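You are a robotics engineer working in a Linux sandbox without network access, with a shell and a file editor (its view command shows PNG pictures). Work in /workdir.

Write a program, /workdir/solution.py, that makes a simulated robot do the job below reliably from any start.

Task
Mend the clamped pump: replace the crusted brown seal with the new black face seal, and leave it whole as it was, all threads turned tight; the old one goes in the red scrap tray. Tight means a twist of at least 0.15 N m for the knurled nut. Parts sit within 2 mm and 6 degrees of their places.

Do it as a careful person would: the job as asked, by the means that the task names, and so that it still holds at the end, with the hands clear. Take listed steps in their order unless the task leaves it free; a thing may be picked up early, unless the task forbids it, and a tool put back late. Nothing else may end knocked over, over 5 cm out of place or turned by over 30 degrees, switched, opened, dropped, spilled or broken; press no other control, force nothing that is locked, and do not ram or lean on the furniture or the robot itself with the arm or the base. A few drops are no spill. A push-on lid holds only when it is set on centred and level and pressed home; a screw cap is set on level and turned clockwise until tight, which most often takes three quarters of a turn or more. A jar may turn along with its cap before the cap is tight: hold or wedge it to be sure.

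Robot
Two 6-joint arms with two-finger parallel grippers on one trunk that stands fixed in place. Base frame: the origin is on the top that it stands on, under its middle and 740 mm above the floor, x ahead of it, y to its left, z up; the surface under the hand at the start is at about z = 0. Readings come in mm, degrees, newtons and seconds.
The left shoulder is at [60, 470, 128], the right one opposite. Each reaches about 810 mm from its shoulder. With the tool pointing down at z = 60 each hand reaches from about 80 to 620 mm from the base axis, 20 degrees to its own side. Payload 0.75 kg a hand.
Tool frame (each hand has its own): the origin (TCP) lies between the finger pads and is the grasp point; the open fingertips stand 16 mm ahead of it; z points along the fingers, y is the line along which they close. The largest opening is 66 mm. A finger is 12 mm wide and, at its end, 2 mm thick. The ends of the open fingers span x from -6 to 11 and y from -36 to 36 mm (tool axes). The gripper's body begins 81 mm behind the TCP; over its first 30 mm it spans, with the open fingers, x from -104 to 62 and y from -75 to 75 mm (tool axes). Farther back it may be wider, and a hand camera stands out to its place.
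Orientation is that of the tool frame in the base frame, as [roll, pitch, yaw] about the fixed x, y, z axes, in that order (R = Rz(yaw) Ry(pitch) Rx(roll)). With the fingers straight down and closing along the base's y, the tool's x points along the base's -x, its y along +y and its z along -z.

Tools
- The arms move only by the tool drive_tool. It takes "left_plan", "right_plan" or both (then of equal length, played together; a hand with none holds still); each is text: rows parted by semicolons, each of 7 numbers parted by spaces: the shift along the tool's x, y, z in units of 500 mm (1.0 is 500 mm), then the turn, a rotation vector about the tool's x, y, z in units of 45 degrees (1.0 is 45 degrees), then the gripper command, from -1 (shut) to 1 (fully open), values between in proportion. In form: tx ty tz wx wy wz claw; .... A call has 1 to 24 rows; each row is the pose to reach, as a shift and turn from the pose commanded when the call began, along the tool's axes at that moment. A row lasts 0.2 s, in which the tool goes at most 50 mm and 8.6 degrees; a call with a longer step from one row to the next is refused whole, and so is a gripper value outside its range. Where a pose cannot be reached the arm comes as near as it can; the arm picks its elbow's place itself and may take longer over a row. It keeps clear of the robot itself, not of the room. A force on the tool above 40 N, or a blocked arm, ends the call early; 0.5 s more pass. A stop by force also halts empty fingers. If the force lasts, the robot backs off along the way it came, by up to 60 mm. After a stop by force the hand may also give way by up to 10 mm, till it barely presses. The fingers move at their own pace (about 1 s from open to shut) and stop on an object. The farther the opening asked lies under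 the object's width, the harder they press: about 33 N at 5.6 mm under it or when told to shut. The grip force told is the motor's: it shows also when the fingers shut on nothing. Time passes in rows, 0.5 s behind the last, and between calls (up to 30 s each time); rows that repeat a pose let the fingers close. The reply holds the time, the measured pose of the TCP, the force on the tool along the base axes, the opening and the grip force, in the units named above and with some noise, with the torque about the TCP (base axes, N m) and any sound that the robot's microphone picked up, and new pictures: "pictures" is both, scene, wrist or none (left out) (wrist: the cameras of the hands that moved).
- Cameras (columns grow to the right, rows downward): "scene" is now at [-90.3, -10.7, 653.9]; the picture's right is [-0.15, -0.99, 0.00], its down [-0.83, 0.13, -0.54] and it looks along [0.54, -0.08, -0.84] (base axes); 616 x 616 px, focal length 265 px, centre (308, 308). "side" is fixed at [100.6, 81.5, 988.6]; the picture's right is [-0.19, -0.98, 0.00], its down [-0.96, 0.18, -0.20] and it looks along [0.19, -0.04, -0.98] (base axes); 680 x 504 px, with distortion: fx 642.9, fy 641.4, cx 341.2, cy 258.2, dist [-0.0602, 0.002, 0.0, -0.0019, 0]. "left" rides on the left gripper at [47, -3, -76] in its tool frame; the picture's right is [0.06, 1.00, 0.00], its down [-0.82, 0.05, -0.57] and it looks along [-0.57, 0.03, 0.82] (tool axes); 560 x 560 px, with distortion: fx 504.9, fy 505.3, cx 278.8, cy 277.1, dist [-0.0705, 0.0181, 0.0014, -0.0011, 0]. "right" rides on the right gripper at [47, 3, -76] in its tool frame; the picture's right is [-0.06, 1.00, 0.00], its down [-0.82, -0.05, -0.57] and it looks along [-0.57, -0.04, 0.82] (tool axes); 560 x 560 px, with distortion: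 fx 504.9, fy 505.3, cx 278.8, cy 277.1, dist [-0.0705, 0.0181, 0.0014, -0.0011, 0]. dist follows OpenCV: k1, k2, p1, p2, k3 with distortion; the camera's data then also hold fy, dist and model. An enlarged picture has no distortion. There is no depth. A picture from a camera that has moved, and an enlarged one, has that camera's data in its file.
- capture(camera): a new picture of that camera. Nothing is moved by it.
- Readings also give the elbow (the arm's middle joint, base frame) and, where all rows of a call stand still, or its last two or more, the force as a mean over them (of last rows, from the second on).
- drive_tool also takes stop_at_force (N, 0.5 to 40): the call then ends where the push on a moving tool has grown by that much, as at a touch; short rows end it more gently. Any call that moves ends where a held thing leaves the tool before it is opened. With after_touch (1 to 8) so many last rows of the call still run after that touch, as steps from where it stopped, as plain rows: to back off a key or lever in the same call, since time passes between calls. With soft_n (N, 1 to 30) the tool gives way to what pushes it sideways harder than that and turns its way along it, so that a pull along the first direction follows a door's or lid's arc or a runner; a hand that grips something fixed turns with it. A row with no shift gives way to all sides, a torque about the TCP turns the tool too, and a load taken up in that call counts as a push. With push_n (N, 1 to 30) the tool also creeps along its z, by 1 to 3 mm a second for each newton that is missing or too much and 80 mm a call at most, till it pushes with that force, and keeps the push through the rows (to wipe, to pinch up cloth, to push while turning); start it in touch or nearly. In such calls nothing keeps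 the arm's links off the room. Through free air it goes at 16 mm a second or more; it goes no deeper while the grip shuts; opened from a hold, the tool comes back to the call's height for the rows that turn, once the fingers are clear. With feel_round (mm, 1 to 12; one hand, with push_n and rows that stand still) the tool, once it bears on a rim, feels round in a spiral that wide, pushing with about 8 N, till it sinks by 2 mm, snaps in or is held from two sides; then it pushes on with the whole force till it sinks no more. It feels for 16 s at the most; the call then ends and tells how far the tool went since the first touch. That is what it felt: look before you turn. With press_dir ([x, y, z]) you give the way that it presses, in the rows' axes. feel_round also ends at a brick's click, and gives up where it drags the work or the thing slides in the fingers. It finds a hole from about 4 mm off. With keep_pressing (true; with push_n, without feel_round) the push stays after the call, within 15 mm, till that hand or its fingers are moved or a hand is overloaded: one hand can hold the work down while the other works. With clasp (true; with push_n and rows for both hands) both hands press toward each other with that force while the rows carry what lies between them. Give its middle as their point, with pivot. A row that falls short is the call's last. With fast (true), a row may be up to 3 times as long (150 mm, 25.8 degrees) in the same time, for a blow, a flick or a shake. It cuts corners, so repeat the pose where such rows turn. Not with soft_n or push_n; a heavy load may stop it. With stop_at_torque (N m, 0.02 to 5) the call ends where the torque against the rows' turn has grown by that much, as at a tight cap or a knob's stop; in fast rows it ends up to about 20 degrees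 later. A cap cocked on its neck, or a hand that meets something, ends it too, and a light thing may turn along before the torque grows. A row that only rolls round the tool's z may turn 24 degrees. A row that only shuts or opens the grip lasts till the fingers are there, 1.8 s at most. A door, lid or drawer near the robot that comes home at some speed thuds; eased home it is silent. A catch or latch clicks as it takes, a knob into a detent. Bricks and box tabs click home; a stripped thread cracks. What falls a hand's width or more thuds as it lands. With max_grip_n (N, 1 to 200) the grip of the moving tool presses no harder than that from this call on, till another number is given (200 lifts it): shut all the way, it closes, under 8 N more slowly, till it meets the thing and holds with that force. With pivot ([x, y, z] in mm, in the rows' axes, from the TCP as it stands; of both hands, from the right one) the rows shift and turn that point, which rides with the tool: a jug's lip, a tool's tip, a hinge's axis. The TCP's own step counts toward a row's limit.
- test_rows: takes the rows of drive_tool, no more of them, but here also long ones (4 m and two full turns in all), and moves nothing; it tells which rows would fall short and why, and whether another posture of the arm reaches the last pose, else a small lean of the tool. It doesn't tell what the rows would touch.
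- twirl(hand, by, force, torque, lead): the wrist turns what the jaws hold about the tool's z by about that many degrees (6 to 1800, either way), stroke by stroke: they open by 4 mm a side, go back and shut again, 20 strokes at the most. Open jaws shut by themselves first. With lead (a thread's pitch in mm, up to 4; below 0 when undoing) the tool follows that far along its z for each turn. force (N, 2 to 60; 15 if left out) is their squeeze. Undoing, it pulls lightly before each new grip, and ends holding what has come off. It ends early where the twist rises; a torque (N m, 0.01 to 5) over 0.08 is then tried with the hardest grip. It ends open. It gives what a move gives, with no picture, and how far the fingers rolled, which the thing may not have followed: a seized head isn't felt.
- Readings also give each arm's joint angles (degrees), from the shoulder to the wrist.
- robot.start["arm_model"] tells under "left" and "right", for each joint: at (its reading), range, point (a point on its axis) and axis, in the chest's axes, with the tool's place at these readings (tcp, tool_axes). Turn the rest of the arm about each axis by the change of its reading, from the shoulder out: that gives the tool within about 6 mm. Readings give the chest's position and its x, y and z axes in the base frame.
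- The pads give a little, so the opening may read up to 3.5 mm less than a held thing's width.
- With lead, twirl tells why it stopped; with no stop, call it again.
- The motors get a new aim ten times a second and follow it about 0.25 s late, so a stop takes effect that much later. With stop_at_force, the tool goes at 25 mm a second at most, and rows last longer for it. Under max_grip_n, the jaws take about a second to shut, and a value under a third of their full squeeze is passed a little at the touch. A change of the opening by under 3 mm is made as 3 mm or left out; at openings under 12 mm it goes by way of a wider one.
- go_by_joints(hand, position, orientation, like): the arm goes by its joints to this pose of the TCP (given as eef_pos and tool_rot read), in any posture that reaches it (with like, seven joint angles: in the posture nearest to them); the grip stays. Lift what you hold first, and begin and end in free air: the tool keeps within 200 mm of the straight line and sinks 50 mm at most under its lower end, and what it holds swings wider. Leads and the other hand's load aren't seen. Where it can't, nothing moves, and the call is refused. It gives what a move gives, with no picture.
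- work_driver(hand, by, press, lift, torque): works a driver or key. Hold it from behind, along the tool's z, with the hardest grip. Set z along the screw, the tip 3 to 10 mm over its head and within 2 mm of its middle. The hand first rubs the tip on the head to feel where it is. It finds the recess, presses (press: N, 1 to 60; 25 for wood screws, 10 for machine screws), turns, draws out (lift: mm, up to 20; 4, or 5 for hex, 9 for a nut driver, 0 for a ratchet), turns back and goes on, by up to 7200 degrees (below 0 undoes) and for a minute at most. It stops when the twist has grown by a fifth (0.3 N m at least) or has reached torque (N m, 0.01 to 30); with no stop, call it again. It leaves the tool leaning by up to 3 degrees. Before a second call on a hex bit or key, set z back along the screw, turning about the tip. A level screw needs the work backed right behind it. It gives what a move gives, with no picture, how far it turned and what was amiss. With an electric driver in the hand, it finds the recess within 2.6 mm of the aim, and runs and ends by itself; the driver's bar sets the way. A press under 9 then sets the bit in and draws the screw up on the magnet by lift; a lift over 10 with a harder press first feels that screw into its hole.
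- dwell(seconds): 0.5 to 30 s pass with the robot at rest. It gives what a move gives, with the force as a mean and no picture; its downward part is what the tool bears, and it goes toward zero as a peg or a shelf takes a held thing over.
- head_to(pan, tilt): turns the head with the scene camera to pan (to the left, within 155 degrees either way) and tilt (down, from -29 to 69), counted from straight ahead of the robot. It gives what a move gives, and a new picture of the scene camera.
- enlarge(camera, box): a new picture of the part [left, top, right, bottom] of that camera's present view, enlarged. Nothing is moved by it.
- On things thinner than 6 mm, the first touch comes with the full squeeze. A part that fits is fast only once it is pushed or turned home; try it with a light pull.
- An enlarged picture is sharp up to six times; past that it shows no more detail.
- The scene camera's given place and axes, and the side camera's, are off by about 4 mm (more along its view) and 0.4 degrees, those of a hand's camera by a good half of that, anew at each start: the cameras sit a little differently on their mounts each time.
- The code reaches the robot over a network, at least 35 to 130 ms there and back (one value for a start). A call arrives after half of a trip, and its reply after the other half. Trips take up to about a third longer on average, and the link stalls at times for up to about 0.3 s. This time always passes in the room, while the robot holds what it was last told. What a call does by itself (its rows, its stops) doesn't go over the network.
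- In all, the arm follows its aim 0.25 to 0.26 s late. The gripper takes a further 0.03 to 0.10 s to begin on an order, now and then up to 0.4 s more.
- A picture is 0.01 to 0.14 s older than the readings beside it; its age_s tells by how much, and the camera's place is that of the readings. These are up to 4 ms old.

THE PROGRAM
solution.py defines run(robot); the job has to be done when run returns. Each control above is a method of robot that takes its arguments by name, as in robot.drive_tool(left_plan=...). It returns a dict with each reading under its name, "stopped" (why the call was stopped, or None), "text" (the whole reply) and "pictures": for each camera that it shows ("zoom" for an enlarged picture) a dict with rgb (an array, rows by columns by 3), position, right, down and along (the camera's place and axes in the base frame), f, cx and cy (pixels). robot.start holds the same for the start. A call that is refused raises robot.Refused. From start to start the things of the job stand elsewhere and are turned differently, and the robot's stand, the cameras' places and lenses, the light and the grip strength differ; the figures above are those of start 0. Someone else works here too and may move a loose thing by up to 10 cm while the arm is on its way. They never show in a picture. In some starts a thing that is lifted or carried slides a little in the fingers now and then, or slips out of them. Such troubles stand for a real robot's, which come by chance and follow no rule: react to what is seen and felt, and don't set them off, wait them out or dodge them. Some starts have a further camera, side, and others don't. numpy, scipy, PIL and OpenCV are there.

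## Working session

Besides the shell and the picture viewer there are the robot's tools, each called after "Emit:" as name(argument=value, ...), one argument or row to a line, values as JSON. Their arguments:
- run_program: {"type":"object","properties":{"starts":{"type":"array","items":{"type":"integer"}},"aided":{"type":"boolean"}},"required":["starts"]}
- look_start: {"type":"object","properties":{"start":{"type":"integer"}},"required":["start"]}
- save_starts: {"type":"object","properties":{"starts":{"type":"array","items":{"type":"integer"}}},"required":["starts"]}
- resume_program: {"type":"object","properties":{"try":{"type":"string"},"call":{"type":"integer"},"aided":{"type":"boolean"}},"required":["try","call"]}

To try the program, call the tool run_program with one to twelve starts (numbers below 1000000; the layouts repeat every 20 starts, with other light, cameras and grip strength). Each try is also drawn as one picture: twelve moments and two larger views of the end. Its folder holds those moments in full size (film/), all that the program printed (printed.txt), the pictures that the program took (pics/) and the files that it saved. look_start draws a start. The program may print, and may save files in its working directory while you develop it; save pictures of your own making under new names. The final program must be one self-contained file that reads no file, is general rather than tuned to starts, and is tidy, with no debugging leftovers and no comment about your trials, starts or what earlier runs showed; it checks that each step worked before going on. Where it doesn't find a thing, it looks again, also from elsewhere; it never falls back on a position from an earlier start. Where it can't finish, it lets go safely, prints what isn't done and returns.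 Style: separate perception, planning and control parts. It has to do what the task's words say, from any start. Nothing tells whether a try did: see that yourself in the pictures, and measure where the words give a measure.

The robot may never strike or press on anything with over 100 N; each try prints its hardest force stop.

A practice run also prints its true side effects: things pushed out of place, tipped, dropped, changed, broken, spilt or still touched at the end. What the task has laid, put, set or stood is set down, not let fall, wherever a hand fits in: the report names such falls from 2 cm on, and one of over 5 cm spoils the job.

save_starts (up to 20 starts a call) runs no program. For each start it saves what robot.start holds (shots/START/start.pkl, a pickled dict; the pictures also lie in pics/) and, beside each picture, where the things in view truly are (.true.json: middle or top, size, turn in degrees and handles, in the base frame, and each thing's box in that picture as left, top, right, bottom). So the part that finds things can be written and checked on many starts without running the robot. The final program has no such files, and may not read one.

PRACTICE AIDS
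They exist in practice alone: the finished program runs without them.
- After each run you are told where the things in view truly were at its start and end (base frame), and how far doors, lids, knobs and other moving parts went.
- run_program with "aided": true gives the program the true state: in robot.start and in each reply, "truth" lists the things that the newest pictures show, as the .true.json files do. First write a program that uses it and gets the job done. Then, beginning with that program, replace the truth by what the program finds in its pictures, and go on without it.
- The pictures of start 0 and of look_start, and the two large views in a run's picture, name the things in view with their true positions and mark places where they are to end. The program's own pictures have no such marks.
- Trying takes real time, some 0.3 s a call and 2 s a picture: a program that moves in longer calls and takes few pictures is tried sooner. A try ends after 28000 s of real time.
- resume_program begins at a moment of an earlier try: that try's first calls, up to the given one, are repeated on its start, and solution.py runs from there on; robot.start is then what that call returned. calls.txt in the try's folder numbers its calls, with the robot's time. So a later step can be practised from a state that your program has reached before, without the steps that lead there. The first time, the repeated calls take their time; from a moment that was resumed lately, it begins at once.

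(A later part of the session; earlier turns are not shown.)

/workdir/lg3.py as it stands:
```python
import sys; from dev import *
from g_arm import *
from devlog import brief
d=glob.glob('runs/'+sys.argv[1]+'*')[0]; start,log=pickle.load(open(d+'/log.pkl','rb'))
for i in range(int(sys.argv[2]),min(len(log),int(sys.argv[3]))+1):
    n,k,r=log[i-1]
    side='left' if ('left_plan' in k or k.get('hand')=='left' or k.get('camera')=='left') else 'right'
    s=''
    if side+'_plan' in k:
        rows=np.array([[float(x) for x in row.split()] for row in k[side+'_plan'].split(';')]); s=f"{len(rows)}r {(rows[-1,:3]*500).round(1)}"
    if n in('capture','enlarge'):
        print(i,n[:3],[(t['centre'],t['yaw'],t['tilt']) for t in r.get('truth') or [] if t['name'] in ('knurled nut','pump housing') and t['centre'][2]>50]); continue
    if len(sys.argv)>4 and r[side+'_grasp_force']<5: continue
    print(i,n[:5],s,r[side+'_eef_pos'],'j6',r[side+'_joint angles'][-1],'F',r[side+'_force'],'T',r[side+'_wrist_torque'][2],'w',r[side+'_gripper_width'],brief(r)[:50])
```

```bash
cd /workdir && sed -n 459,632p runs/029_start113/notes.txt | cut -c1-210
```

```text
606 1091 STEP put_on ['right nut']
607 1094   at left [260. 380. 291.] [-0.6 -0.6 -1.3]
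609 1094  plan right nut right 0.8 final from [181.42 -61.65  -0.48] to [280.04   0.32 112.  ] az 105 90 tilt -8
610 1101   at right [181. -61.  49.] [ 0.5 -0.2 -1. ]
611 1101       locate nut 0.88 108 [-1.54 -2.22 -0.98  0.25  0.29 -0.02] 0
613 1103       locate nut 0.9 111 [-0.07 -0.21  0.51  0.15  0.26  0.02] 0
616 1107   grip 20.5 32.3 -40
618 1109       regard nut 1.0 100 [-0.11 -0.05  0.03  0.05 -0.    0.01] 0
618 1109   held right nut [ 3.28 -0.05 20.28] tilt 0.2 w 20.5
619 1112 DROP right nut [228.35 -17.4   96.56]
620 1113    TEXT drive_tool heard: thud
621 1115   grip 0.0 25.8 -35
621 1115 TROUBLE injected
623 1122   at right [ 260. -380.  291.] [-1.2  0.3 -1.2]
626 1127   at right [184. -53.  95.] [ 1.1 -0.4  0.3]
628 1127       match_any nut 0.72 93 [ 1.27 -0.29 -1.69  1.1  -1.78  0.09] 0
628 1127       match_any nut 0.77 127 [ 1.07  0.02  0.34 -0.31 -0.78 -0.02] 180
628 1127       polished nut 0.76 125 [-0.03 -0.04  0.09 -0.08 -0.09 -0.02] 179
628 1127       polished nut 0.76 96 [ 0.01  0.06 -0.04 -0.14 -0.14 11.22] 2
628 1127       polished nut 0.76 98 [ 0.06  0.1  -0.16  0.05 -0.09  0.18] 2
628 1127       polished nut 0.76 98 [ 0.1   0.2  -0.31  0.12 -0.14  0.16] 2
628 1127       polished nut 0.6 78 [ 0.24 -0.17  0.5   1.56 -1.83 -2.05] 65
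628 1127       polished nut 0.63 62 [-0.4   0.46  0.43  3.14  1.12  1.9 ] 32
628 1127       polished nut 0.64 59 [-1.1   0.28  0.58 -0.13  0.04 10.97] 34
628 1127       match_any nut 0.77 129 [-0.01  0.03 -0.04 -0.06 -0.14 -0.01] 179
628 1127   seek right nut [204.64 -18.16   0.  ] 4 found [205.8  -18.15   6.09] tilt 179 sure False
629 1136   at right [ 260. -380.  291.] [-0.2  0.3 -0.6]
630 1141   at left [167.  -8.  95.] [ 0.8 -0.7  0.8]
632 1141       match_any nut 0.82 106 [ 0.74  1.75 -2.85  0.79  0.17  0.  ] 0
632 1141       match_any nut 0.8 135 [ 0.78  1.59 -0.69  0.21 -1.19 -0.01] 180
632 1141       match_any nut 0.66 63 [  -0.87   -1.57    2.79    0.43    1.13 -107.48] 30
632 1141       polished nut 0.82 137 [ 0.    0.04 -0.   -0.33  0.    0.09] 179
632 1141       polished nut 0.83 137 [ 0.   -0.    0.01 -0.02  0.03  0.09] 179
632 1141       polished nut 0.82 107 [  0.08  -0.    -0.12   0.06   0.09 -10.94] 1
632 1141       polished nut 0.64 67 [ 0.21  0.84  0.19 -0.51 -0.73 10.81] 29
632 1141       polished nut 0.66 62 [ -0.29  -0.72  -0.03   1.05   0.7  -10.46] 30
632 1141       polished nut 0.62 79 [ 0.11  0.8   0.28 -0.76 -1.1   9.41] 71
632 1141       polished nut 0.64 84 [ 0.04  0.09 -0.09 10.07 -1.34 -2.2 ] 73
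632 1141       polished nut 0.61 78 [-0.07 -0.07  0.16 -0.28 -0.24 -0.84] 72
632 1141       match_any nut 0.81 136 [ 0.   -0.04 -0.02  0.36 -0.1   0.01] 179
632 1141   seek right nut [205.8  -18.15  -0.12] 1 found [206.71 -16.54   4.97] tilt 179 sure True
633 1150   at left [260. 380. 291.] [-0.4 -0.7 -1.3]
635 1150  righting right nut 180 [206.71 -16.54   5.09] left 47.9 Band(low=4, high=12, width=20.3) 180 [160.03  20.04  12.  ] lean 15 15
637 1162   at left [203. -19.  39.] [ 0.4 -0.6  1.2]
638 1162       locate nut 0.74 108 [-0.65 -0.49 -0.84 -1.37  1.15  0.14] 180
640 1164       locate nut 0.87 119 [ 0.21  0.13 -0.11 -0.89  1.15  0.07] 180
644 1171   grip 20.2 33.7 70
646 1176   at left [157.  16.  36.] [ 0.1  0.2 -2.7]
653 1188   lower -2.0 [ 0.63 -1.28 -2.03 -0.6  -0.36  0.31] [-1.0, 4.0, 2.5]
658 1199   at left [260. 380. 291.] [-0.8 -0.2 -0.9]
661 1204   at right [140.  -2. 100.] [-0.9  1.3  0.8]
663 1204       match_any nut 0.7 86 [ 1.18  0.45 -2.19  2.04  0.47 -0.03] 0
663 1204       match_any nut 0.74 120 [ 1.19  0.29 -0.05 -0.16 -0.86  0.01] 180
663 1204       polished nut 0.75 123 [ 0.    0.01 -0.01 -0.36 -0.1  10.95] 179
663 1204       polished nut 0.76 124 [ -0.02  -0.     0.03   0.13  -0.19 -11.01] 179
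663 1204       polished nut 0.75 122 [ 0.01  0.   -0.02  0.14  0.13  0.  ] 179
663 1204       polished nut 0.73 91 [-0.04 -0.03  0.04 -0.17 -0.09 10.92] 2
663 1204       polished nut 0.73 91 [ 0.01  0.02 -0.04  0.08  0.02 -0.12] 2
663 1204       polished nut 0.62 56 [-0.02  0.07 -0.12 -2.62 -2.68  9.09] 27
663 1204       polished nut 0.73 62 [-4.84 -3.04  3.67 -7.16 17.08 -1.14] 24
663 1204       polished nut 0.73 90 [-1.37 -0.87  1.65 -2.31  5.19 -0.36] 6
663 1204       match_any nut 0.77 126 [-0.01 -0.01  0.03  0.    0.   -0.  ] 179
663 1204   seek right nut [159.41  16.62   0.  ] 4 found [160.68  16.87   5.8 ] tilt 179 sure False
664 1213   at right [ 260. -380.  291.] [-0.8 -0.5 -0.1]
665 1219   at left [121.  27.  95.] [ 1.2 -0.2  0.2]
667 1219       match_any nut 0.79 99 [ 0.86  1.74 -3.44  0.08  0.34  0.05] 0
667 1219       match_any nut 0.79 131 [ 0.88  1.71 -1.24 -0.25 -1.26 -0.01] 180
667 1219       match_any nut 0.64 67 [  -0.61   -2.15    2.29    4.13    1.09 -117.98] 30
667 1219       polished nut 0.79 133 [  0.06   0.    -0.1    0.08  -0.11 -11.  ] 179
667 1219       polished nut 0.79 99 [ 0.06 -0.04 -0.1  -0.16  0.01 11.18] 0
667 1219       polished nut 0.7 62 [-0.14  1.34  0.14  8.56 -0.52 -1.27] 31
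667 1219       polished nut 0.61 80 [ 0.03  0.03 -0.01 -9.31  1.84  3.55] 73
667 1219       match_any nut 0.79 131 [ 0.04 -0.02 -0.08  0.06 -0.1  -0.01] 179
667 1219   seek right nut [160.68  16.87  -0.41] 1 found [161.7   18.55   4.14] tilt 179 sure True
667 1219  righting right nut 180 [161.7   18.55   5.09] left 47.7 Band(low=4, high=12, width=20.3) 180 [119.99 -19.95  12.  ] lean 15 15
669 1232   at left [159.  15.  39.] [ 0.2  0.8 -0.1]
670 1232       locate nut 0.79 115 [-0.69 -0.96 -1.93 -1.07  0.41  0.12] 180
672 1234       locate nut 0.84 117 [-0.08  0.15 -0.02 -1.03  0.22  0.14] 180
680 1246   grip 19.4 32.7 39
682 1253   at left [124. -23.  37.] [-0.6  0.6 -3.3]
689 1264   lower -3.0 [ 0.63 -0.44 -2.97 -0.34 -0.08  0.09] [2.2, -5.1, 10.5]
693 1273   at left [260. 380. 291.] [-0.5 -1.6 -1.6]
696 1279   at right [ 98. -57.  95.] [-0.2  0.2 -0.4]
698 1279       match_any nut 0.71 89 [ 1.99  0.56 -2.77  1.84 -1.39 -0.02] 0
698 1279       match_any nut 0.72 118 [ 1.92  0.7  -0.85  0.46 -0.67 -0.02] 180
698 1279       match_any nut 0.63 57 [  1.    -4.07   2.7   -2.03  -2.97 -25.89] 30
698 1279       polished nut 0.75 125 [ -0.02  -0.08   0.17   0.05   0.37 -11.  ] 179
698 1279       polished nut 0.74 124 [ 0.   -0.01  0.    0.03  0.03 -0.  ] 179
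698 1279       polished nut 0.71 88 [  0.12   0.17  -0.25   0.51   0.24 -11.07] 2
698 1279       polished nut 0.66 63 [ 0.73  0.17  0.83  1.01 -6.43  2.61] 29
698 1279       polished nut 0.63 58 [-0.76 -0.48 -0.79 -2.3   6.4  -2.94] 33
698 1279       match_any nut 0.74 124 [-0.   -0.01  0.01  0.03  0.03  0.  ] 179
698 1279   seek right nut [118.57 -21.52   0.  ] 4 found [120.51 -20.85   5.11] tilt 179 sure False
699 1286   at right [ 260. -380.  291.] [ 0.4 -0.1 -0. ]
701 1294   at left [ 80. -21.  94.] [ 0.4 -0.2 -1.5]
703 1294       match_any nut 0.77 101 [ 0.17  1.7  -2.64  0.91  0.55 -0.06] 0
703 1294       match_any nut 0.78 131 [ 0.19  1.59 -0.3  -0.15 -0.93  0.02] 180
703 1294       match_any nut 0.7 64 [ -1.26  -1.29   2.89   0.74   0.54 -83.53] 30
703 1294       polished nut 0.79 134 [ 0.11 -0.03 -0.18  0.5  -0.11 -0.06] 179
703 1294       polished nut 0.8 133 [-0.1   0.02  0.15 -0.6  -0.   10.99] 179
703 1294       polished nut 0.78 100 [ 0.    0.01 -0.02  0.13 -0.15 11.02] 1
703 1294       polished nut 0.69 64 [ 0.74 -0.03  0.52 -0.3  -4.64  0.33] 30
703 1294       match_any nut 0.79 132 [-0.09  0.02  0.14 -0.44  0.04 -0.01] 179
703 1294   seek right nut [120.51 -20.85  -1.1 ] 1 found [120.92 -19.25   4.2 ] tilt 179 sure True
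703 1294  righting right nut 180 [120.92 -19.25   5.09] left 47.0 Band(low=4, high=12, width=20.3) 180 [160.01  19.95  12.  ] lean 0 0
704 1304   at left [122. -21.  40.] [ 2.1  1.3 -1.5]
705 1304       locate nut 0.7 112 [-0.16 -0.74 -1.07  0.46  0.07  0.07] 180
707 1306       locate nut 0.73 119 [-0.02  0.29 -0.16  0.46  0.21  0.04] 180
711 1313   grip 20.9 33.5 -19
714 1322   at left [158.  19.  37.] [ 1.   0.8 -1. ]
721 1333   lower -1.7 [ 0.67 -1.32 -1.68 -0.57 -0.18  0.17] [-1.4, 5.7, 1.7]
726 1346   at left [260. 380. 291.] [-1.3 -1.3 -1. ]
729 1352   at left [141.  52.  95.] [ 0.3 -0.9 -0.5]
731 1352       match_any nut 0.83 105 [ 2.21  1.93 -3.49  0.69  0.37 -0.01] 0
731 1352       match_any nut 0.72 118 [ 2.19  1.72 -1.19 -0.25 -0.8  -0.02] 180
731 1352       match_any nut 0.69 63 [   1.07   -0.52    1.97    2.38    0.46 -154.98] 30
731 1352       polished nut 0.83 105 [ 0.03 -0.04 -0.07 -0.   -0.03 -0.  ] 1
731 1352       polished nut 0.75 124 [ -0.01   0.01   0.02   0.19  -0.06 -11.04] 179
731 1352       polished nut 0.75 124 [-0.    0.    0.   -0.   -0.02 -0.  ] 179
731 1352       polished nut 0.72 68 [ 0.16  0.42  0.29  1.24 -1.44  1.09] 30
731 1352       polished nut 0.7 64 [ 0.12  0.31 -0.14 -0.87  3.57  9.07] 30
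731 1352       match_any nut 0.83 105 [ 0.02 -0.03 -0.06  0.01 -0.03 -0.  ] 1
731 1352   seek right nut [161.18  16.72   0.  ] 4 found [163.44  18.57   2.72] tilt 1 sure True
731 1352  plan right nut right 2.8 final from [163.39  18.6    0.  ] to [280.04   0.32 112.  ] az 30 45 tilt -16
732 1359   at left [260. 380. 291.] [-0.4 -0.6 -0.6]
734 1365   at right [162.  18.  49.] [ 0.4 -0.6  0.2]
735 1365       locate nut 0.82 103 [-0.3  -1.94 -2.66  0.39  0.75 -0.14] 0
737 1367       locate nut 0.76 98 [-0.01  0.12  0.    0.29  0.65  0.02] 0
740 1372   grip 19.4 32.4 59
742 1374       regard nut 0.86 76 [ 1.16  0.47 -0.6  -0.03 -0.07  0.01] 0
742 1374   held right nut [ 3.64 -0.05 21.44] tilt 0.3 w 19.4
743 1380   at right [278.  -1. 157.] [-0.6 -0.7  0.2]
744 1380       regard nut 0.79 69 [-0.05 -0.16  0.23  0.02 -0.23  0.02] 0
744 1380       regard nut 0.77 68 [ 0.05 -0.12  0.16  0.02 -0.55 -0.2 ] 0
744 1380       regard nut 0.8 69 [ 0.02 -0.02  0.02 -0.04 -0.1   0.01] 0
744 1380       polished nut 0.82 73 [ 1.02  0.79 -0.96  1.41 -3.85  0.13] 0
744 1380       polished nut 0.8 70 [  0.04   0.09  -0.1    1.12   0.54 -10.84] 5
744 1380   held right nut [ 3.72 -0.12 21.18] tilt 0.1 w 19.4
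744 1380       fix body 0.85 279 [ 1.16 -0.66  3.57 -0.07  0.   -0.16] 0
746 1382       regard nut 0.83 73 [ 0.09  0.15 -0.19  0.08 -0.05  0.01] 0
746 1382   held right nut [ 3.6  -0.08 21.41] tilt 0.1 w 19.4
746 1382       fix body 0.84 274 [-0.38 -0.51 -0.05 -0.11  0.08  0.01] 0
750 1386       regard nut 0.82 72 [-0.02 -0.01  0.02  0.04  0.    0.01] 0
750 1386   held right nut [ 3.62 -0.08 21.39] tilt 0.0 w 19.4
750 1386       fix body 0.84 271 [ 0.12 -0.13  0.15 -0.03  0.02  0.  ] 0
756 1396   lower -3.4 [ 0.26  0.67 -3.43  0.58 -0.37  0.25] [1.4, 2.9, 2.3]
760 1400       fix body 0.81 294 [ 0.01  0.18 -0.    0.11 -0.09 -0.28] 0
760 1400       locate nut 0.93 101 [-0.27 -0.05  0.3   0.93  0.84 -0.02] 1
760 1400 STEP make_snug []
761 1405   at right [ 260. -380.  291.] [ 0.7 -0.2 -0.6]
762 1410   at left [280.   0. 150.] [ 0.1 -0.8 -0.7]
763 1410       fix body 0.79 204 [ 0.9  -1.25  1.01  0.03 -0.4   0.12] 0
763 1410       locate nut 0.98 85 [ 0.16  0.44 -3.15  1.2   0.02  0.04] 0
765 1412       fix body 0.87 380 [-0.32  0.21 -0.64 -0.13  0.25 -0.32] 0
765 1412       locate nut 0.83 101 [ 0.17  0.21 -1.73  1.81  0.73  0.08] 0
765 1412   gauge -1.73
769 1419   grip 19.8 19.4 -154
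773 1426   rise 0.85
775 1430       fix body 0.83 354 [-0.34  0.42 -0.07  0.22  0.05  0.07] 0
775 1430       locate nut 0.95 106 [-0.71  0.8  -2.54  0.39  1.05  0.02] 0
775 1430   gauge -2.54
777 1433   grip 19.4 18.5 -154
781 1438   rise -0.85
783 1441       fix body 0.75 294 [-0.56 -0.05 -0.82  0.14 -0.03  0.51] 0
783 1441       locate nut 0.83 102 [-0.17  0.72 -2.23 -0.32 -0.2   0.01] 0
783 1441   gauge -2.23
787 1447   grip 19.4 33.6 154
791 1455   rise -0.16
793 1459       fix body 0.76 284 [ 0.43 -0.45  0.7  -0.41 -0.26  0.31] 0
793 1459       locate nut 0.93 101 [-0.74  0.4  -2.86 -0.19 -0.24 -0.01] 0
793 1459   gauge -2.86
795 1462   grip 19.4 33.0 154
799 1470   rise -0.82
801 1473       fix body 0.75 287 [-0.26 -0.64  0.27 -0.2  -0.17  0.02] 0
```

```bash
cd /workdir && python3 lg3.py 029_start113 640 770 | grep -v "drive" | cut -c1-260; grep -n "NUT\b\|NUT =" src/c_parts.py
```

```text
640 cap [([272.0, 50.0, 105.0], -90.0, 0), ([285.0, 96.0, 119.0], -24.0, 0)]
659 enl []
660 enl []
662 cap []
663 enl []
666 cap []
667 enl []
670 cap []
672 cap []
694 enl [([272.0, 50.0, 105.0], -90.0, 0), ([285.0, 96.0, 119.0], -24.0, 0)]
695 enl [([272.0, 50.0, 105.0], -90.0, 0), ([285.0, 96.0, 119.0], -24.0, 0)]
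697 cap [([272.0, 50.0, 105.0], -90.0, 0), ([285.0, 96.0, 119.0], -24.0, 0)]
698 enl [([272.0, 50.0, 105.0], -90.0, 0), ([285.0, 96.0, 119.0], -24.0, 0)]
702 cap [([272.0, 50.0, 105.0], -90.0, 0), ([285.0, 96.0, 119.0], -24.0, 0)]
703 enl [([272.0, 50.0, 105.0], -90.0, 0), ([285.0, 96.0, 119.0], -24.0, 0)]
705 cap [([272.0, 50.0, 105.0], -90.0, 0), ([285.0, 96.0, 119.0], -24.0, 0)]
707 cap [([272.0, 50.0, 105.0], -90.0, 0), ([285.0, 96.0, 119.0], -24.0, 0)]
727 enl [([272.0, 50.0, 105.0], -90.0, 0), ([285.0, 96.0, 119.0], -24.0, 0)]
728 enl [([272.0, 50.0, 105.0], -90.0, 0), ([285.0, 96.0, 119.0], -24.0, 0)]
730 cap [([272.0, 50.0, 105.0], -90.0, 0), ([285.0, 96.0, 119.0], -24.0, 0)]
731 enl [([272.0, 50.0, 105.0], -90.0, 0), ([285.0, 96.0, 119.0], -24.0, 0)]
735 cap [([272.0, 50.0, 105.0], -90.0, 0), ([285.0, 96.0, 119.0], -24.0, 0)]
737 cap [([272.0, 50.0, 105.0], -90.0, 0), ([285.0, 96.0, 119.0], -24.0, 0)]
742 cap [([272.0, 50.0, 105.0], -90.0, 0), ([285.0, 96.0, 119.0], -24.0, 0)]
744 cap [([272.0, 50.0, 105.0], -90.0, 0), ([285.0, 96.0, 119.0], -24.0, 0), ([283.0, 3.0, 141.0], 23.0, 180)]
746 cap [([272.0, 50.0, 105.0], -90.0, 0), ([285.0, 96.0, 119.0], -24.0, 0), ([284.0, 5.0, 135.0], 23.0, 180)]
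750 cap [([272.0, 50.0, 105.0], -90.0, 0), ([285.0, 96.0, 119.0], -24.0, 0), ([285.0, 4.0, 135.0], 23.0, 180)]
760 cap [([272.0, 50.0, 105.0], -90.0, 0), ([285.0, 96.0, 119.0], -24.0, 0), ([285.0, 4.0, 119.0], 23.0, 180)]
763 cap [([272.0, 50.0, 105.0], -90.0, 0), ([285.0, 96.0, 119.0], -24.0, 0), ([285.0, 4.0, 119.0], 23.0, 180)]
765 cap [([272.0, 50.0, 105.0], -90.0, 0), ([285.0, 96.0, 119.0], -24.0, 0), ([285.0, 4.0, 119.0], 23.0, 180)]
235:NUT = Kind(nut_shape(), Band(4, 12, 20.3), (13,), 7.5, (0.5, 4))
```

```bash
cd /workdir && cat src/c_parts.py
```

```text
from b_shapes import *
# ======================================================================
# Perception: the things of the job, each upright with its origin under its middle
# ======================================================================

STUD_SPAN = 46.0    # from the shaft to either stud
FLANGE_TOP = 74.0
THREAD = 4.8        # how high a nut stands over its seat when it is free
TRAY_FLOOR = 4.0
PLATE_TOP = 5.3
FINGER_TIP = 16.2   # ahead of the TCP
FULL_OPENING = 66.0
LEVEL = 10.0        # the tilt up to which a part counts as upright


def pump_shape():
    shape = Shape(2.0)
    shape.box((-49.9, 54.5), (-74.8, 74.8), (0, PLATE_TOP), rims=(True, True))
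    for x in (-39, 44):
        for y in (-64, 64):
            shape.circle((x, y, 7.3), 3.9)
    quarter = [(29, 14.1), (8.1, 54.9)]
    half = quarter + [(-x, y) for x, y in reversed(quarter)]
    shape.prism(half + [(x, -y) for x, y in reversed(half)], (66.2, 73.5))
    shape.box((-27, 30), (-33, 33), (20, 54))
    shape.box((-15, 15), (-42, 42), (5, 55))
    shape.box((28, 51), (-20, 20), (20, 58))
    for side in (-1, 1):
        shape.box((28, 55.7), sorted((side * 20, side * 21.9)), (18, 62.3), rims=(False, True))
        shape.cylinder((0, side * STUD_SPAN, 0), 2.4, (FLANGE_TOP, 121), rims=(False, False))
    return shape


def bore_shape():
    """What the housing covers: the gasket and the shaft."""
    shape = Shape(1.5)
    shape.circle((0, 0, 76.2), 23.45)
    shape.circle((0, 0, 75.0), 20.7)
    shape.cylinder((0, 0, 0), 4, (FLANGE_TOP, 86.3), rims=(False, True))
    shape.cylinder((0, 0, 0), 3, (87, 99))
    shape.circle((0, 0, 100), 2.1)
    return shape


def seal_shape():
    shape = Shape(1.0)
    shape.cylinder((0, 0, 0), 10, (0, 1.0), rims=(False, False), outline=False)
    shape.cylinder((0, 0, 0), 10.9, (1.0, 2.0), rims=(True, False), outline=False)
    shape.cylinder((0, 0, 0), 11.06, (2.0, 8.0), rims=(False, True))
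    shape.cylinder((0, 0, 0), 8.42, (9.7, 12.2))
    for z in (0, 12.2):
        shape.circle((0, 0, z), 4.24)
    return shape


def impeller_shape():
    shape = Shape(1.0)
    shape.cylinder((0, 0, 0), 19.15, (0, 2.0), rims=(False, True), outline=False)
    shape.circle((0, 0, 0), 18.85)
    shape.circle((0, 0, 0), 3)
    shape.cylinder((0, 0, 0), 5.8, (2.0, 13), rims=(False, False), outline=False)
    shape.cylinder((0, 0, 0), 5.8, (13, 20.9), rims=(False, True))
    for angle in range(30, 360, 60):
        vane = upright(0, 0, 0, angle)
        shape.hull(apply(vane, [(x, y, z) for x in (6, 18.5) for y in (-1.05, 1.05) for z in (2.0, 12.2)]))
        shape.line(*apply(vane, [(x, y, 12.2) for x, y in ((7, -1.05), (18.5, -1.05), (18.5, 1.05), (7, 1.05))]))
        for y in (-1.05, 1.05):
            shape.line(*apply(vane, [(18.5, y, 4), (18.5, y, 11)]))
    return shape


def housing_shape():
    shape = Shape(2.0)
    shape.cylinder((0, 0, 0), 27.95, (0, 37.4))
    shape.circle((0, 0, 0), 23.85)
    shape.circle((0, 0, 39.1), 27)
    shape.cylinder((0, 0, 0), 14.05, (37.4, 58), rims=(False, False))
    shape.cylinder((0, 0, 0), 15, (58, 58.9), rims=(False, True), outline=False)
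    shape.cylinder((0, 0, 0), 13.2, (58.9, 62), rims=(False, True), outline=False)
    shape.circle((0, 0, 62), 10.9)
    shape.cylinder((0, 0, 18.9), 9.5, (27, 50), axis=-X, rims=(False, False))
    shape.cylinder((0, 0, 18.9), 10.25, (50.5, 54), axis=-X, rims=(False, False))
    for radius in (7, 9.4):
        shape.circle((-54.4, 0, 18.9), radius, axis=X)
    for side in (-1, 1):
        shape.box((-7.8, 7.8), sorted((side * 27, side * STUD_SPAN)), (30.5, 38))
        shape.cylinder((0, side * STUD_SPAN, 0), 9, (30.5, 38), rims=(False, False), outline=False)
        shape.circle((0, side * STUD_SPAN, 38.2), 2.9)
        for z in (30.5, 38):
            shape.circle((0, side * STUD_SPAN, z), 9, arc=(-25 - 90 * side, 205 - 90 * side))
            for x in (-7.8, 7.8):
                shape.line((x, side * 28, z), (x, side * 41, z))
    return shape


def nut_shape():
    shape = Shape(1.0)
    shape.cylinder((0, 0, 0), 6.55, (0, 3), rims=(True, False))
    shape.cylinder((0, 0, 0), 10.76, (3, 11.3), rims=(True, False))
    shape.cylinder((0, 0, 0), 10.59, (11.3, 12), rims=(False, True), outline=False)
    for z in (0, 12):
        shape.circle((0, 0, z), 2.86)
    return shape


def tray_shape():
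    shape = Shape(2.0)
    shape.box((-52, 52), (-42, 42), (0, TRAY_FLOOR))
    for side in (-1, 1):
        shape.box((-52, 52), sorted((side * 42, side * 45)), (0, 28))
        shape.box(sorted((side * 52, side * 55)), (-42, 42), (0, 28))
        shape.line((-45, side * 45, 28), (45, side * 45, 28))
        shape.line((side * 55, -35, 28), (side * 55, 35, 28))
    return shape


def stand_shape():
    """The robot's mast and the feet of its arms, in the base frame."""
    shape = Shape(3.0)
    shape.cylinder((0, 0, 0), 52, (0, 12))
    shape.cylinder((0, 0, 0), 42, (0, 62))
    shape.hull([(x + dx, dy, z) for x, z in ((0, 40), (-195, 430)) for dx in (-28, 28) for dy in (-28, 28)])
    for y in (-470, 470):
        shape.cylinder((60, y, 0), 115, (0, 50))
        shape.cylinder((60, y, 0), 75, (0, 190))
    return shape


def finger_shape(opening, spacing=1.0):
    """Both fingers in the tool's frame."""
    shape = Shape(spacing)
    for side in (-1, 1):
        def at(x, y, z):
            return x, side * (opening / 2 + y), z
        shape.line(at(8.1, 0, FINGER_TIP), at(-1.7, -0.1, FINGER_TIP), at(-22.5, 5.7, -40))
        shape.line(at(8.1, 1.9, FINGER_TIP), at(15.4, 17.6, -20))
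        shape.hull([at(x, y, FINGER_TIP) for x in (-1.7, 8.1) for y in (0, 1.9)]
                   + [at(x, y, -60) for x in (-29.9, 23.5) for y in (7.8, 35)])
    return shape


@lru_cache
def hand_skin(opening):
    """Points on the fingers and round the gripper's body, with some room to spare."""
    body = Shape(5.0)
    body.box((-108, 68), (-80, 80), (-125, -72))
    return np.vstack([finger_shape(opening, 2.0).skin, body.skin])


@dataclass(frozen=True)
class Band:
    """A round stretch of a part, between two heights, by which the fingers can hold it."""
    low: float
    high: float
    width: float  # the gripper's reading when they do

    @property
    def height(self):
        return self.high - self.low

    @property
    def opening(self):
        """The opening with which they come and go."""
        return min(self.width + 11.5, FULL_OPENING)


@dataclass(eq=False)
class Kind:
    """What is known of a sort of part."""
    shape: Shape
    band: Band
    gates: tuple         # heights over its seat just above where it meets the shaft or the studs
    on_under: float      # the height over its seat under which it is surely on them
    warmth: tuple        # the range of its colour, from bluish (below 0) to golden
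    period: int = 0      # the turn after which it looks the same; 0 if it is round
    push: float = 0.0    # the force that it is sent home with
    snaps: bool = False
    spare_bands: tuple = ()   # for when it has fallen over
    least_share: float = 0.6  # of its edges that have to show

    @cached_property
    def middle(self):
        return self.shape.skin.mean(0)

    @cached_property
    def radius(self):
        return np.linalg.norm(self.shape.skin - self.middle, axis=1).max()

    @cached_property
    def rests(self):
        """The poses in which it can lie with its middle over the origin, the most upright first."""
        planes = np.unique(ConvexHull(np.vstack(self.shape.lumps)).equations.round(5), axis=0)
        heights = -planes @ np.r_[self.middle, 1]
        feet = self.middle + heights[:, None] * planes[:, :3]
        stable = (feet @ planes[:, :3].T + planes[:, 3]).max(1) < 0.002
        rests = []
        for height, up in sorted(zip(heights[stable], -planes[stable, :3]), key=lambda face: face[0]):
            if all(up @ rest[2, :3] < 0.975 for rest in rests):
                rests.append(pose(height * Z - tipping(up) @ self.middle, tipping(up)))
        return sorted(rests, key=tilt_of)

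    @cached_property
    def leans(self):
        """Poses in which it is tipped on its rim."""
        tipped = [pose(axes=turn(tilt * X) @ turn(spin * Z)) for tilt in (30, 60) for spin in range(0, 360, 30)]
        return [shifted(frame, -np.r_[apply(frame, self.middle)[:2], apply(frame, self.shape.skin)[:, 2].min()])
                for frame in tipped]

    @cached_property
    def aspects(self):
        """For each way of resting or leaning that looks different from the others, its poses all the way round."""
        def look(rest):
            side = round(math.degrees(math.atan2(rest[2, 1], rest[2, 0])))
            return round(tilt_of(rest) / 5), side % self.period if self.period else 0

        leans = self.leans if self.period < 360 else []
        return [[upright(0, 0, 0, yaw) @ rest
                 for yaw in np.arange(0, 360 if abs(rest[2, 2]) < 0.99 else self.period or 1, 12)]
                for rest in {look(rest): rest for rest in self.rests + leans}.values()]

    def rests_like(self, frame):
        """Its rests, the nearest to this pose first."""
        return sorted(self.rests, key=lambda rest: -rest[2, :3] @ frame[2, :3])

    def settled(self, frame):
        """The pose tipped about its middle into a rest, if it is near one."""
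        up = frame[:3, :3] @ self.rests_like(frame)[0][2, :3]
        if up[2] < math.cos(math.radians(LEVEL if tilt_of(frame) < LEVEL else 6)):
            return frame
        middle = apply(frame, self.middle)
        return pose(middle, tipping(up)) @ shifted(frame, -middle)


PUMP, BORE, TRAY, STAND = pump_shape(), bore_shape(), tray_shape(), stand_shape()
NUT = Kind(nut_shape(), Band(4, 12, 20.3), (13,), 7.5, (0.5, 4))
HOUSING = Kind(housing_shape(), Band(42, 58, 27), (36, 21), 15, (-0.4, 0.3), period=360, push=10,
               spare_bands=(Band(0, 28, 55),))
IMPELLER = Kind(impeller_shape(), Band(13.8, 20.5, 11.7), (17,), 8, (-0.25, 0.3), period=60, push=34, snaps=True,
                spare_bands=(Band(0, 2, 37),))
OLD_SEAL = Kind(seal_shape(), Band(2.3, 8, 20.7), (29,), 20, (0.15, 1.3), least_share=0.53)
NEW_SEAL = Kind(seal_shape(), Band(2.3, 8, 20.5), (29,), 20, (-2, 0.12), push=14)


@dataclass(eq=False)
class Part:
    name: str
    kind: Kind
    seat: np.ndarray          # its place on the pump, in the pump's frame
    frame: np.ndarray = None  # where it was last seen
    mounted: bool = True      # it is on its shaft or stud
    fitted: bool = True       # and sits there as it should
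    lost: bool = False
    rise: float = 0.0         # of a nut on its stud, over its seat

    @property
    def skin(self):
        return apply(self.frame, self.kind.shape.skin)

    @property
    def middle(self):
        return apply(self.frame, self.kind.middle)
```

```bash
cd /workdir && cat src/f_planning.py
```

```text
from e_scene import *
# ======================================================================
# Planning: kinematics
# ======================================================================

class Trouble(Exception):
    """A step did not work."""


class Chain:
    """An arm's kinematics, and what has been learnt of the errors in its readings."""

    STRAIGHT_ELBOW = 11.2
    MOST_STRETCH = 592.0  # from the shoulder to the wrist

    def __init__(self, start, side):
        model, chest = start["arm_model"][side], np.array(start["chest position"])
        self.used = [i for i, (low, high) in enumerate(model["range"]) if high > low]
        self.rest = np.array(model["at"])[self.used]
        self.limits = np.array(model["range"])[self.used]
        self.points = np.array(model["point"])[self.used] + chest
        self.axes = unit(np.array(model["axis"])[self.used])
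        self.tool = pose(model["tcp"] + chest, Rotation.from_matrix(np.array(model["tool_axes"]).T).as_matrix())
        self.shoulder, elbow, wrist = self.points[[1, 2, 4]]
        self.lengths = math.dist(self.shoulder, elbow), math.dist(elbow, wrist), math.dist(wrist, self.tool[:3, 3])
        self.errors = np.zeros(9)  # of the six joints' readings, and of the shoulder's place
        self.doubt = np.diag(np.array([1.0, 1.0, 1.5, 2.0, 3.0, 5.0, 6.0, 6.0, 3.0]) ** 2)

    def forward(self, joints):
        """The tool's pose as the robot reads it, and how it shifts and turns with each joint."""
        frame, points, axes = np.eye(4), [], []
        for point, axis, swing in zip(self.points, self.axes, turn(self.axes * (joints - self.rest)[:, None])):
            points.append(apply(frame, point))
            axes.append(frame[:3, :3] @ axis)
            frame = frame @ pose(point - swing @ point, swing)
        frame = frame @ self.tool
        return frame, np.vstack([np.radians(np.cross(axes, frame[:3, 3] - points)).T, np.transpose(axes)])

    def pose_at(self, joints, errors=None):
        """The tool's true pose."""
        errors = self.errors if errors is None else errors
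        return shifted(self.forward(joints + errors[:6])[0], errors[6:])

    def solve(self, goal, seed):
        """The joint angles near the seed that give this true pose, or None if it is out of reach."""
        joints, goal = seed + self.errors[:6], shifted(goal, -self.errors[6:])
        for _ in range(30):
            frame, jacobian = self.forward(joints)
            error = difference(goal, frame)
            if abs(error).max() < 0.005:
                joints = joints - self.errors[:6]
                return joints if (abs(joints - self.limits.mean(1)) < np.ptp(self.limits, axis=1) / 2 - 3).all() else None
            step = np.linalg.solve(jacobian.T @ jacobian + 1e-3 * np.eye(6), jacobian.T @ error)
            joints += step * min(1, 20 / abs(step).max())
            joints[2] = max(joints[2], self.STRAIGHT_ELBOW + 6)
        return None

    def strain(self, tools):
        """How near each tool pose is to the end of the reach (inf: beyond it), and how far the hand is rolled."""
        upper, fore, hand = self.lengths
        away = tools[..., :3, 3] - hand * tools[..., :3, 2] - self.shoulder
        stretch, level = np.linalg.norm(away, axis=-1), np.linalg.norm(away[..., :2], axis=-1)
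        outward = unit(away * (1, 1, 0))
        fold = np.arccos(np.clip((fore ** 2 + stretch ** 2 - upper ** 2) / (2 * fore * stretch), -1, 1))
        slope = (np.arctan2(away[..., 2], level) - fold)[..., None]
        forearm = np.cos(slope) * outward + np.sin(slope) * Z
        bend = np.degrees(np.arccos(np.clip((forearm * tools[..., :3, 2]).sum(-1), -1, 1)))
        roll = np.degrees(np.arctan2((outward * tools[..., :3, 1]).sum(-1), -(outward * tools[..., :3, 0]).sum(-1)))
        able = (stretch < self.MOST_STRETCH) & (level > 160) & (bend > 25) & (bend < 116)
        return np.where(able, (np.maximum(stretch - 540, 0) / 25) ** 2, np.inf), roll

    def posture(self, goal):
        """The joint angles, elbow up, that give this pose."""
        away = goal[:3, 3] - self.lengths[2] * goal[:3, 2] - self.shoulder
        seed = np.array([math.degrees(math.atan2(away[1], away[0])) * self.axes[0, 2], 15, 75, 0, 90, 0.0])
        seed[5] = turn_vector(self.forward(seed)[0][:3, :3].T @ goal[:3, :3])[2] * self.roll_sense
        joints = self.solve(goal, seed)
        if joints is None:
            raise Trouble(f"the place {goal[:3, 3].round()} is out of reach")
        return joints

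    @property
    def roll_sense(self):
        """Whether the last joint turns about the tool's z or against it."""
        return np.sign(self.axes[5] @ self.tool[:3, 2])

    def raised(self, joints, lift):
        """The posture with the tool higher by lift, leaning outward as far as that takes; or None."""
        tool = shifted(self.pose_at(joints), lift * Z)
        axis = np.cross(unit((tool[:3, 3] - self.shoulder) * (1, 1, 0)), Z)
        for lean in range(0, 36, 5):
            leaning = nudged(tool, np.r_[0, 0, 0, lean * axis])
            if lift == 0 or np.isfinite(self.strain(leaning)[0]):
                return self.solve(leaning, joints)
        return None

    def drift(self, travel):
        """The errors change with the posture: grow the doubt for a move of so many degrees."""
        self.doubt += np.diag(np.r_[[0.01] * 3, [0.03] * 3, [0.15] * 3] ** 2 * (1 + min(travel, 120) / 2))

    def learn(self, joints, seen, place, noise):
        """Kalman update: in this posture a thing was seen at that pose from the tool, and it is at this place."""
        def miss(errors):
            return difference(inverse(place) @ self.pose_at(joints, errors) @ seen, np.eye(4))

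        before = self.errors.copy()
        for _ in range(3):
            now = miss(self.errors)
            slope = np.column_stack([(miss(self.errors + 0.01 * way) - now) / 0.01 for way in np.eye(9)])
            gain = self.doubt @ slope.T @ np.linalg.inv(slope @ self.doubt @ slope.T + noise)
            self.errors = before - gain @ (now + slope @ (before - self.errors))
        self.doubt = (np.eye(9) - gain @ slope) @ self.doubt


# ======================================================================
# Planning: grasps, places and routes
# ======================================================================

AZIMUTHS = np.arange(0, 360, 15)
TILTS = np.arange(-32, 33, 8)  # about the line along which the fingers close
PAD_MIDDLE = 2.0               # along the tool's x


def stance(anchor, azimuth=0.0, tilt=0.0):
    """The tool pointing down with this point of it at the origin."""
    axes = turn(azimuth * Z) @ DOWN @ turn(tilt * Y)
    return pose(-axes @ anchor, axes)


@lru_cache
def grasps_of(band):
    """The tool's poses in the frame of an upright part that it holds, by tilt and azimuth."""
    anchor = (PAD_MIDDLE, 0, FINGER_TIP - band.height / 2)
    return np.array([[shifted(stance(anchor, azimuth, tilt), ((band.low + band.high) / 2 + 0.05 * abs(tilt)) * Z)
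                      for azimuth in AZIMUTHS] for tilt in TILTS])


@lru_cache
def all_grasps_of(band):
    """The tool's poses from all sides, and how far each is from the band's middle (0 or 1)."""
    stances = np.array([stance((PAD_MIDDLE, 0, FINGER_TIP - 5.5), azimuth, tilt)
                        for azimuth in AZIMUTHS for tilt in range(-180, 180, 5)])
    middle, reach = (band.low + band.high) / 2, max(band.height / 2 - 5, 3.5)
    return (np.vstack([pose((middle + way * reach) * Z) @ stances for way in (-1, 0, 1)]),
            np.repeat([1, 0, 1], len(stances)))


def overlap(relief, tools, skin):
    """How much higher each tool pose would have to be for its skin to clear the relief."""
    points = skin @ np.swapaxes(tools[..., :3, :3], -1, -2) + tools[..., None, :3, 3]
    return (relief[cells_of(points)] - points[..., 2]).max(-1)


def awkwardness(kind, band, frame):
    """How poor each grasp from all sides is for a part that lies like this on the bare table."""
    grasps, off_middle = all_grasps_of(band)
    frame = pose((300, 0, frame[2, 3]), frame[:3, :3])
    tools = frame @ grasps
    lean, slope = np.degrees(np.arccos(np.clip(-tools[:, 2, 2], -1, 1))), np.degrees(np.arcsin(tools[:, 2, 1].clip(-1, 1)))
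    able = (lean < 58) & (abs(slope) < 22)
    able[able] = overlap(widened(heights_of(apply(frame, kind.shape.skin)), 2), tools[able], hand_skin(band.opening)) < -0.5
    return np.where(able, (lean / 30) ** 2 + (slope / 8) ** 2 + off_middle, np.inf)


@dataclass
class Transfer:
    cost: float = np.inf
    side: str = ""
    band: Band = None
    grasp: np.ndarray = None  # the tool in the part's frame
    goal: np.ndarray = None   # the part's pose at the end
    final: bool = True        # whether that is where it was wanted, or a stop on its way


def cheapest(transfers):
    return min(transfers, key=lambda transfer: transfer.cost, default=Transfer())


class Planner:
    def __init__(self, scene, chains):
        self.scene, self.chains = scene, chains
        self.tried = []  # tool poses that led to trouble

    def costs(self, side, tools, lift, opening, without=()):
        """How poor each of these tool poses is, to be come to from lift above; and the hand's roll in it."""
        chain = self.chains[side]
        strain, roll = chain.strain(tools)
        cost = np.maximum(strain, chain.strain(pose(lift * Z) @ tools)[0]) + (roll / 110) ** 2
        cost[abs(roll) > 145] = np.inf
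        rail = np.linspace((0, -75, -95, 1), (0, 75, -95, 1), 7) @ np.swapaxes(tools[..., :3, :], -1, -2)
        cost += np.clip(70 - np.linalg.norm(rail - (0, 0, 110), axis=-1).min(-1), 0, 20) / 2  # too near the trunk
        able = np.isfinite(cost)
        if able.any():
            tight, wide = (overlap(self.scene.relief(margin, without), tools[able], hand_skin(opening))
                           for margin in (2, 12))
            cost[able] += np.where(tight > 0, np.inf, np.clip(wide - max(wide.min(), 0), 0, 15) / 5)
        for tool in self.tried:
            near = np.linalg.norm(tools[..., :3, 3] - tool[:3, 3], axis=-1) < 55
            cost += 2 * near * np.maximum(tools[..., :3, 0] @ tool[:3, 0], 0) ** 8
        return cost, roll

    def grasp_costs(self, side, part, frame, on_pump):
        lift = part.kind.gates[0] + 12 if on_pump else 35
        return self.costs(side, frame @ grasps_of(part.kind.band), lift, part.kind.band.opening, [part])

    def paired(self, side, part, here, there, goal, keep_yaw=False):
        """The best grasp, given the grasp costs at both ends."""
        total = here[0][:, :, None] + there[0][:, None] + abs(here[1][:, :, None] - there[1][:, None]) / 150
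        total += (TILTS[:, None, None] / 11) ** 2
        if keep_yaw:
            total += np.where(np.eye(len(AZIMUTHS)), 0, np.inf)
        tilt, first, last = np.unravel_index(total.argmin(), total.shape)
        spin = upright(0, 0, 0, AZIMUTHS[last] - AZIMUTHS[first])
        return Transfer(total.min(), side, part.kind.band, grasps_of(part.kind.band)[tilt, first], goal @ spin)

    def spots(self, part, near):
        """Places on the table with room for a part and the fingers, the nearest to a point first."""
        free = self.scene.free & (self.scene.relief(2, [part]) < 1)
        room = CELL * cv2.distanceTransform(free.astype(np.uint8), cv2.DIST_L2, 5)
        needed = np.linalg.norm(part.kind.shape.skin[:, :2], axis=1).max() + 30
        points = GRID[::10, ::10][(room > needed)[::10, ::10]]
        points = points[points[:, 0] > 70]
        return points[np.argsort(np.linalg.norm(points - near * (1, 1, 0), axis=1))]

    def to_table(self, part, onward=None):
        """A transfer to a free spot; onward tells what it costs to go on from there."""
        start, best = part.frame[:3, 3], Transfer()
        for side in self.chains:
            here = self.grasp_costs(side, part, part.frame, part.mounted)
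            for point in self.spots(part, start)[:400]:
                way = math.dist(point[:2], start[:2]) / 40
                if way + here[0].min() >= best.cost:
                    break
                spot = pose(point)
                option = self.paired(side, part, here, self.grasp_costs(side, part, spot, False), spot)
                option.cost += way
                if onward and option.cost < best.cost:
                    option.cost += onward(option.goal)
                best = cheapest([best, option])
        return best

    def to_place(self, part, goal, on_pump):
        """A transfer to the goal, or to a spot on the way where no one arm and grasp will do."""
        keep_yaw = on_pump and part.kind.period > 0
        theres = {side: self.grasp_costs(side, part, goal, on_pump) for side in self.chains}
        for cost, _ in theres.values():
            if on_pump:  # a camera that looks from too low down can't tell when a bore is over the shaft
                cost += 1.5 * np.maximum(abs(TILTS[:, None]) - 16, 0)
            if part.kind is HOUSING:  # only with the fingers toward its ears does the camera see the studs past it
                cost += np.where(abs(wrap(AZIMUTHS, 180)) > 15, np.inf, abs(wrap(AZIMUTHS, 180)) / 20)

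        def direct(frame, mounted=False):
            return cheapest(self.paired(side, part, self.grasp_costs(side, part, frame, mounted), there, goal, keep_yaw)
                            for side, there in theres.items() if np.isfinite(there[0].min()))

        best = direct(part.frame, part.mounted)
        if best.cost > 16:
            relay = self.to_table(part, lambda frame: direct(frame).cost)
            relay.final = False
            best = cheapest([best, relay])
        return best

    def righting(self, part):
        """A transfer that leaves a part that has fallen over more upright, or else with more room round it."""
        kind, options = part.kind, []
        for band in (kind.band, *kind.spare_bands):
            grasps = all_grasps_of(band)[0]
            lying = awkwardness(kind, band, shifted(part.frame, -min(part.skin[:, 2].min(), 0) * Z))
            theres = [(rest, awkwardness(kind, band, rest) + tilt_of(rest) / 4) for rest in kind.rests + kind.leans]
            for side in self.chains:
                here, able = lying.copy(), np.isfinite(lying)
                here[able] += self.costs(side, part.frame @ grasps[able], 35, band.opening, [part])[0]
                options += [Transfer((here + there).min(), side, band, grasps[(here + there).argmin()], rest, False)
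                            for rest, there in theres if np.isfinite((here + there).min())]
        for option in sorted(options, key=lambda option: option.cost)[:12]:
            option.goal = self.resting_place(option.side, part, option.band, option.grasp, option.goal)
            if option.goal is not None:
                return option
        return Transfer()

    def resting_place(self, side, part, band, grasp, rest):
        """A pose on the table, near where it is, for a part that is held like this and is to lie like that."""
        turns = np.array([upright(0, 0, 0, azimuth) @ rest for azimuth in AZIMUTHS])
        roll = self.chains[side].strain(part.frame @ grasp)[1]
        for point in self.spots(part, part.middle)[:150]:
            cost, rolls = self.costs(side, pose(point + 3 * Z) @ turns @ grasp, 30, band.opening, [part])
            if cost.min() < 3:
                return shifted(turns[(cost + abs(rolls - roll) / 150).argmin()], point)
        return None

    def lookout(self, side, point, distance):
        """A tool pose from which its camera has a place in view at this distance, and its cost."""
        anchor = (15 - 0.42 * distance, 0, distance)
        tools = np.array([[shifted(stance(anchor, azimuth, tilt), point) for azimuth in AZIMUTHS] for tilt in TILTS])
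        cost = self.costs(side, tools, 5, FULL_OPENING)[0] + (TILTS[:, None] / 16) ** 2
        cost[overlap(self.scene.relief(20), tools, hand_skin(FULL_OPENING)) > -20] = np.inf
        sight = np.linspace((47, 0, -76), anchor, 30)[:-4]
        cost += np.clip(overlap(self.scene.relief(8), tools, sight), 0, 60) / 10
        return tools.reshape(-1, 4, 4)[cost.argmin()], cost.min()

    def vantage(self, point):
        """The side and the tool pose that give the best near view of a place."""
        for distance in (100, 150):
            views = {side: self.lookout(side, point, distance) for side in self.chains}
            side = min(views, key=lambda side: views[side][1])
            if np.isfinite(views[side][1]):
                return side, views[side][0]
        raise Trouble(f"no hand gets a view of {point.round()}")

    def turner(self, nut):
        """The side whose hand best turns all the way round over this nut."""
        tools = np.array([nut.frame @ shifted(stance((0, 0, FINGER_TIP), azimuth), 12 * Z) for azimuth in AZIMUTHS])
        if overlap(self.scene.relief(2, [nut]), tools, hand_skin(NUT.band.opening)).max() > 0:
            raise Trouble(f"there is no room to turn the {nut.name}")
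        return min(self.chains, key=lambda side: math.dist(self.chains[side].shoulder, nut.frame[:3, 3]))

    def route(self, side, start, end, skin, without=()):
        """The two postures, above the start and the end, between which the lowest clear way leads."""
        chain, relief = self.chains[side], self.scene.relief(12, without)

        def clear(joints):
            return joints is not None and overlap(relief, chain.pose_at(joints), skin) < -8

        def lifted(joints):
            return [(lift, up) for lift in range(0, 250, 12) if clear(up := chain.raised(joints, lift))]

        pairs = itertools.product(lifted(start), lifted(end))
        for (_, first), (_, last) in sorted(pairs, key=lambda pair: pair[0][0] + pair[1][0]):
            count = 3 + int(max(abs(last - first)[:3].max() / 1.5, abs(last - first).max() / 8))
            if all(clear(first + share * (last - first)) for share in np.arange(1, count) * 0.618034 % 1):
                return first, last
        raise Trouble(f"the {side} arm has no clear way")
```

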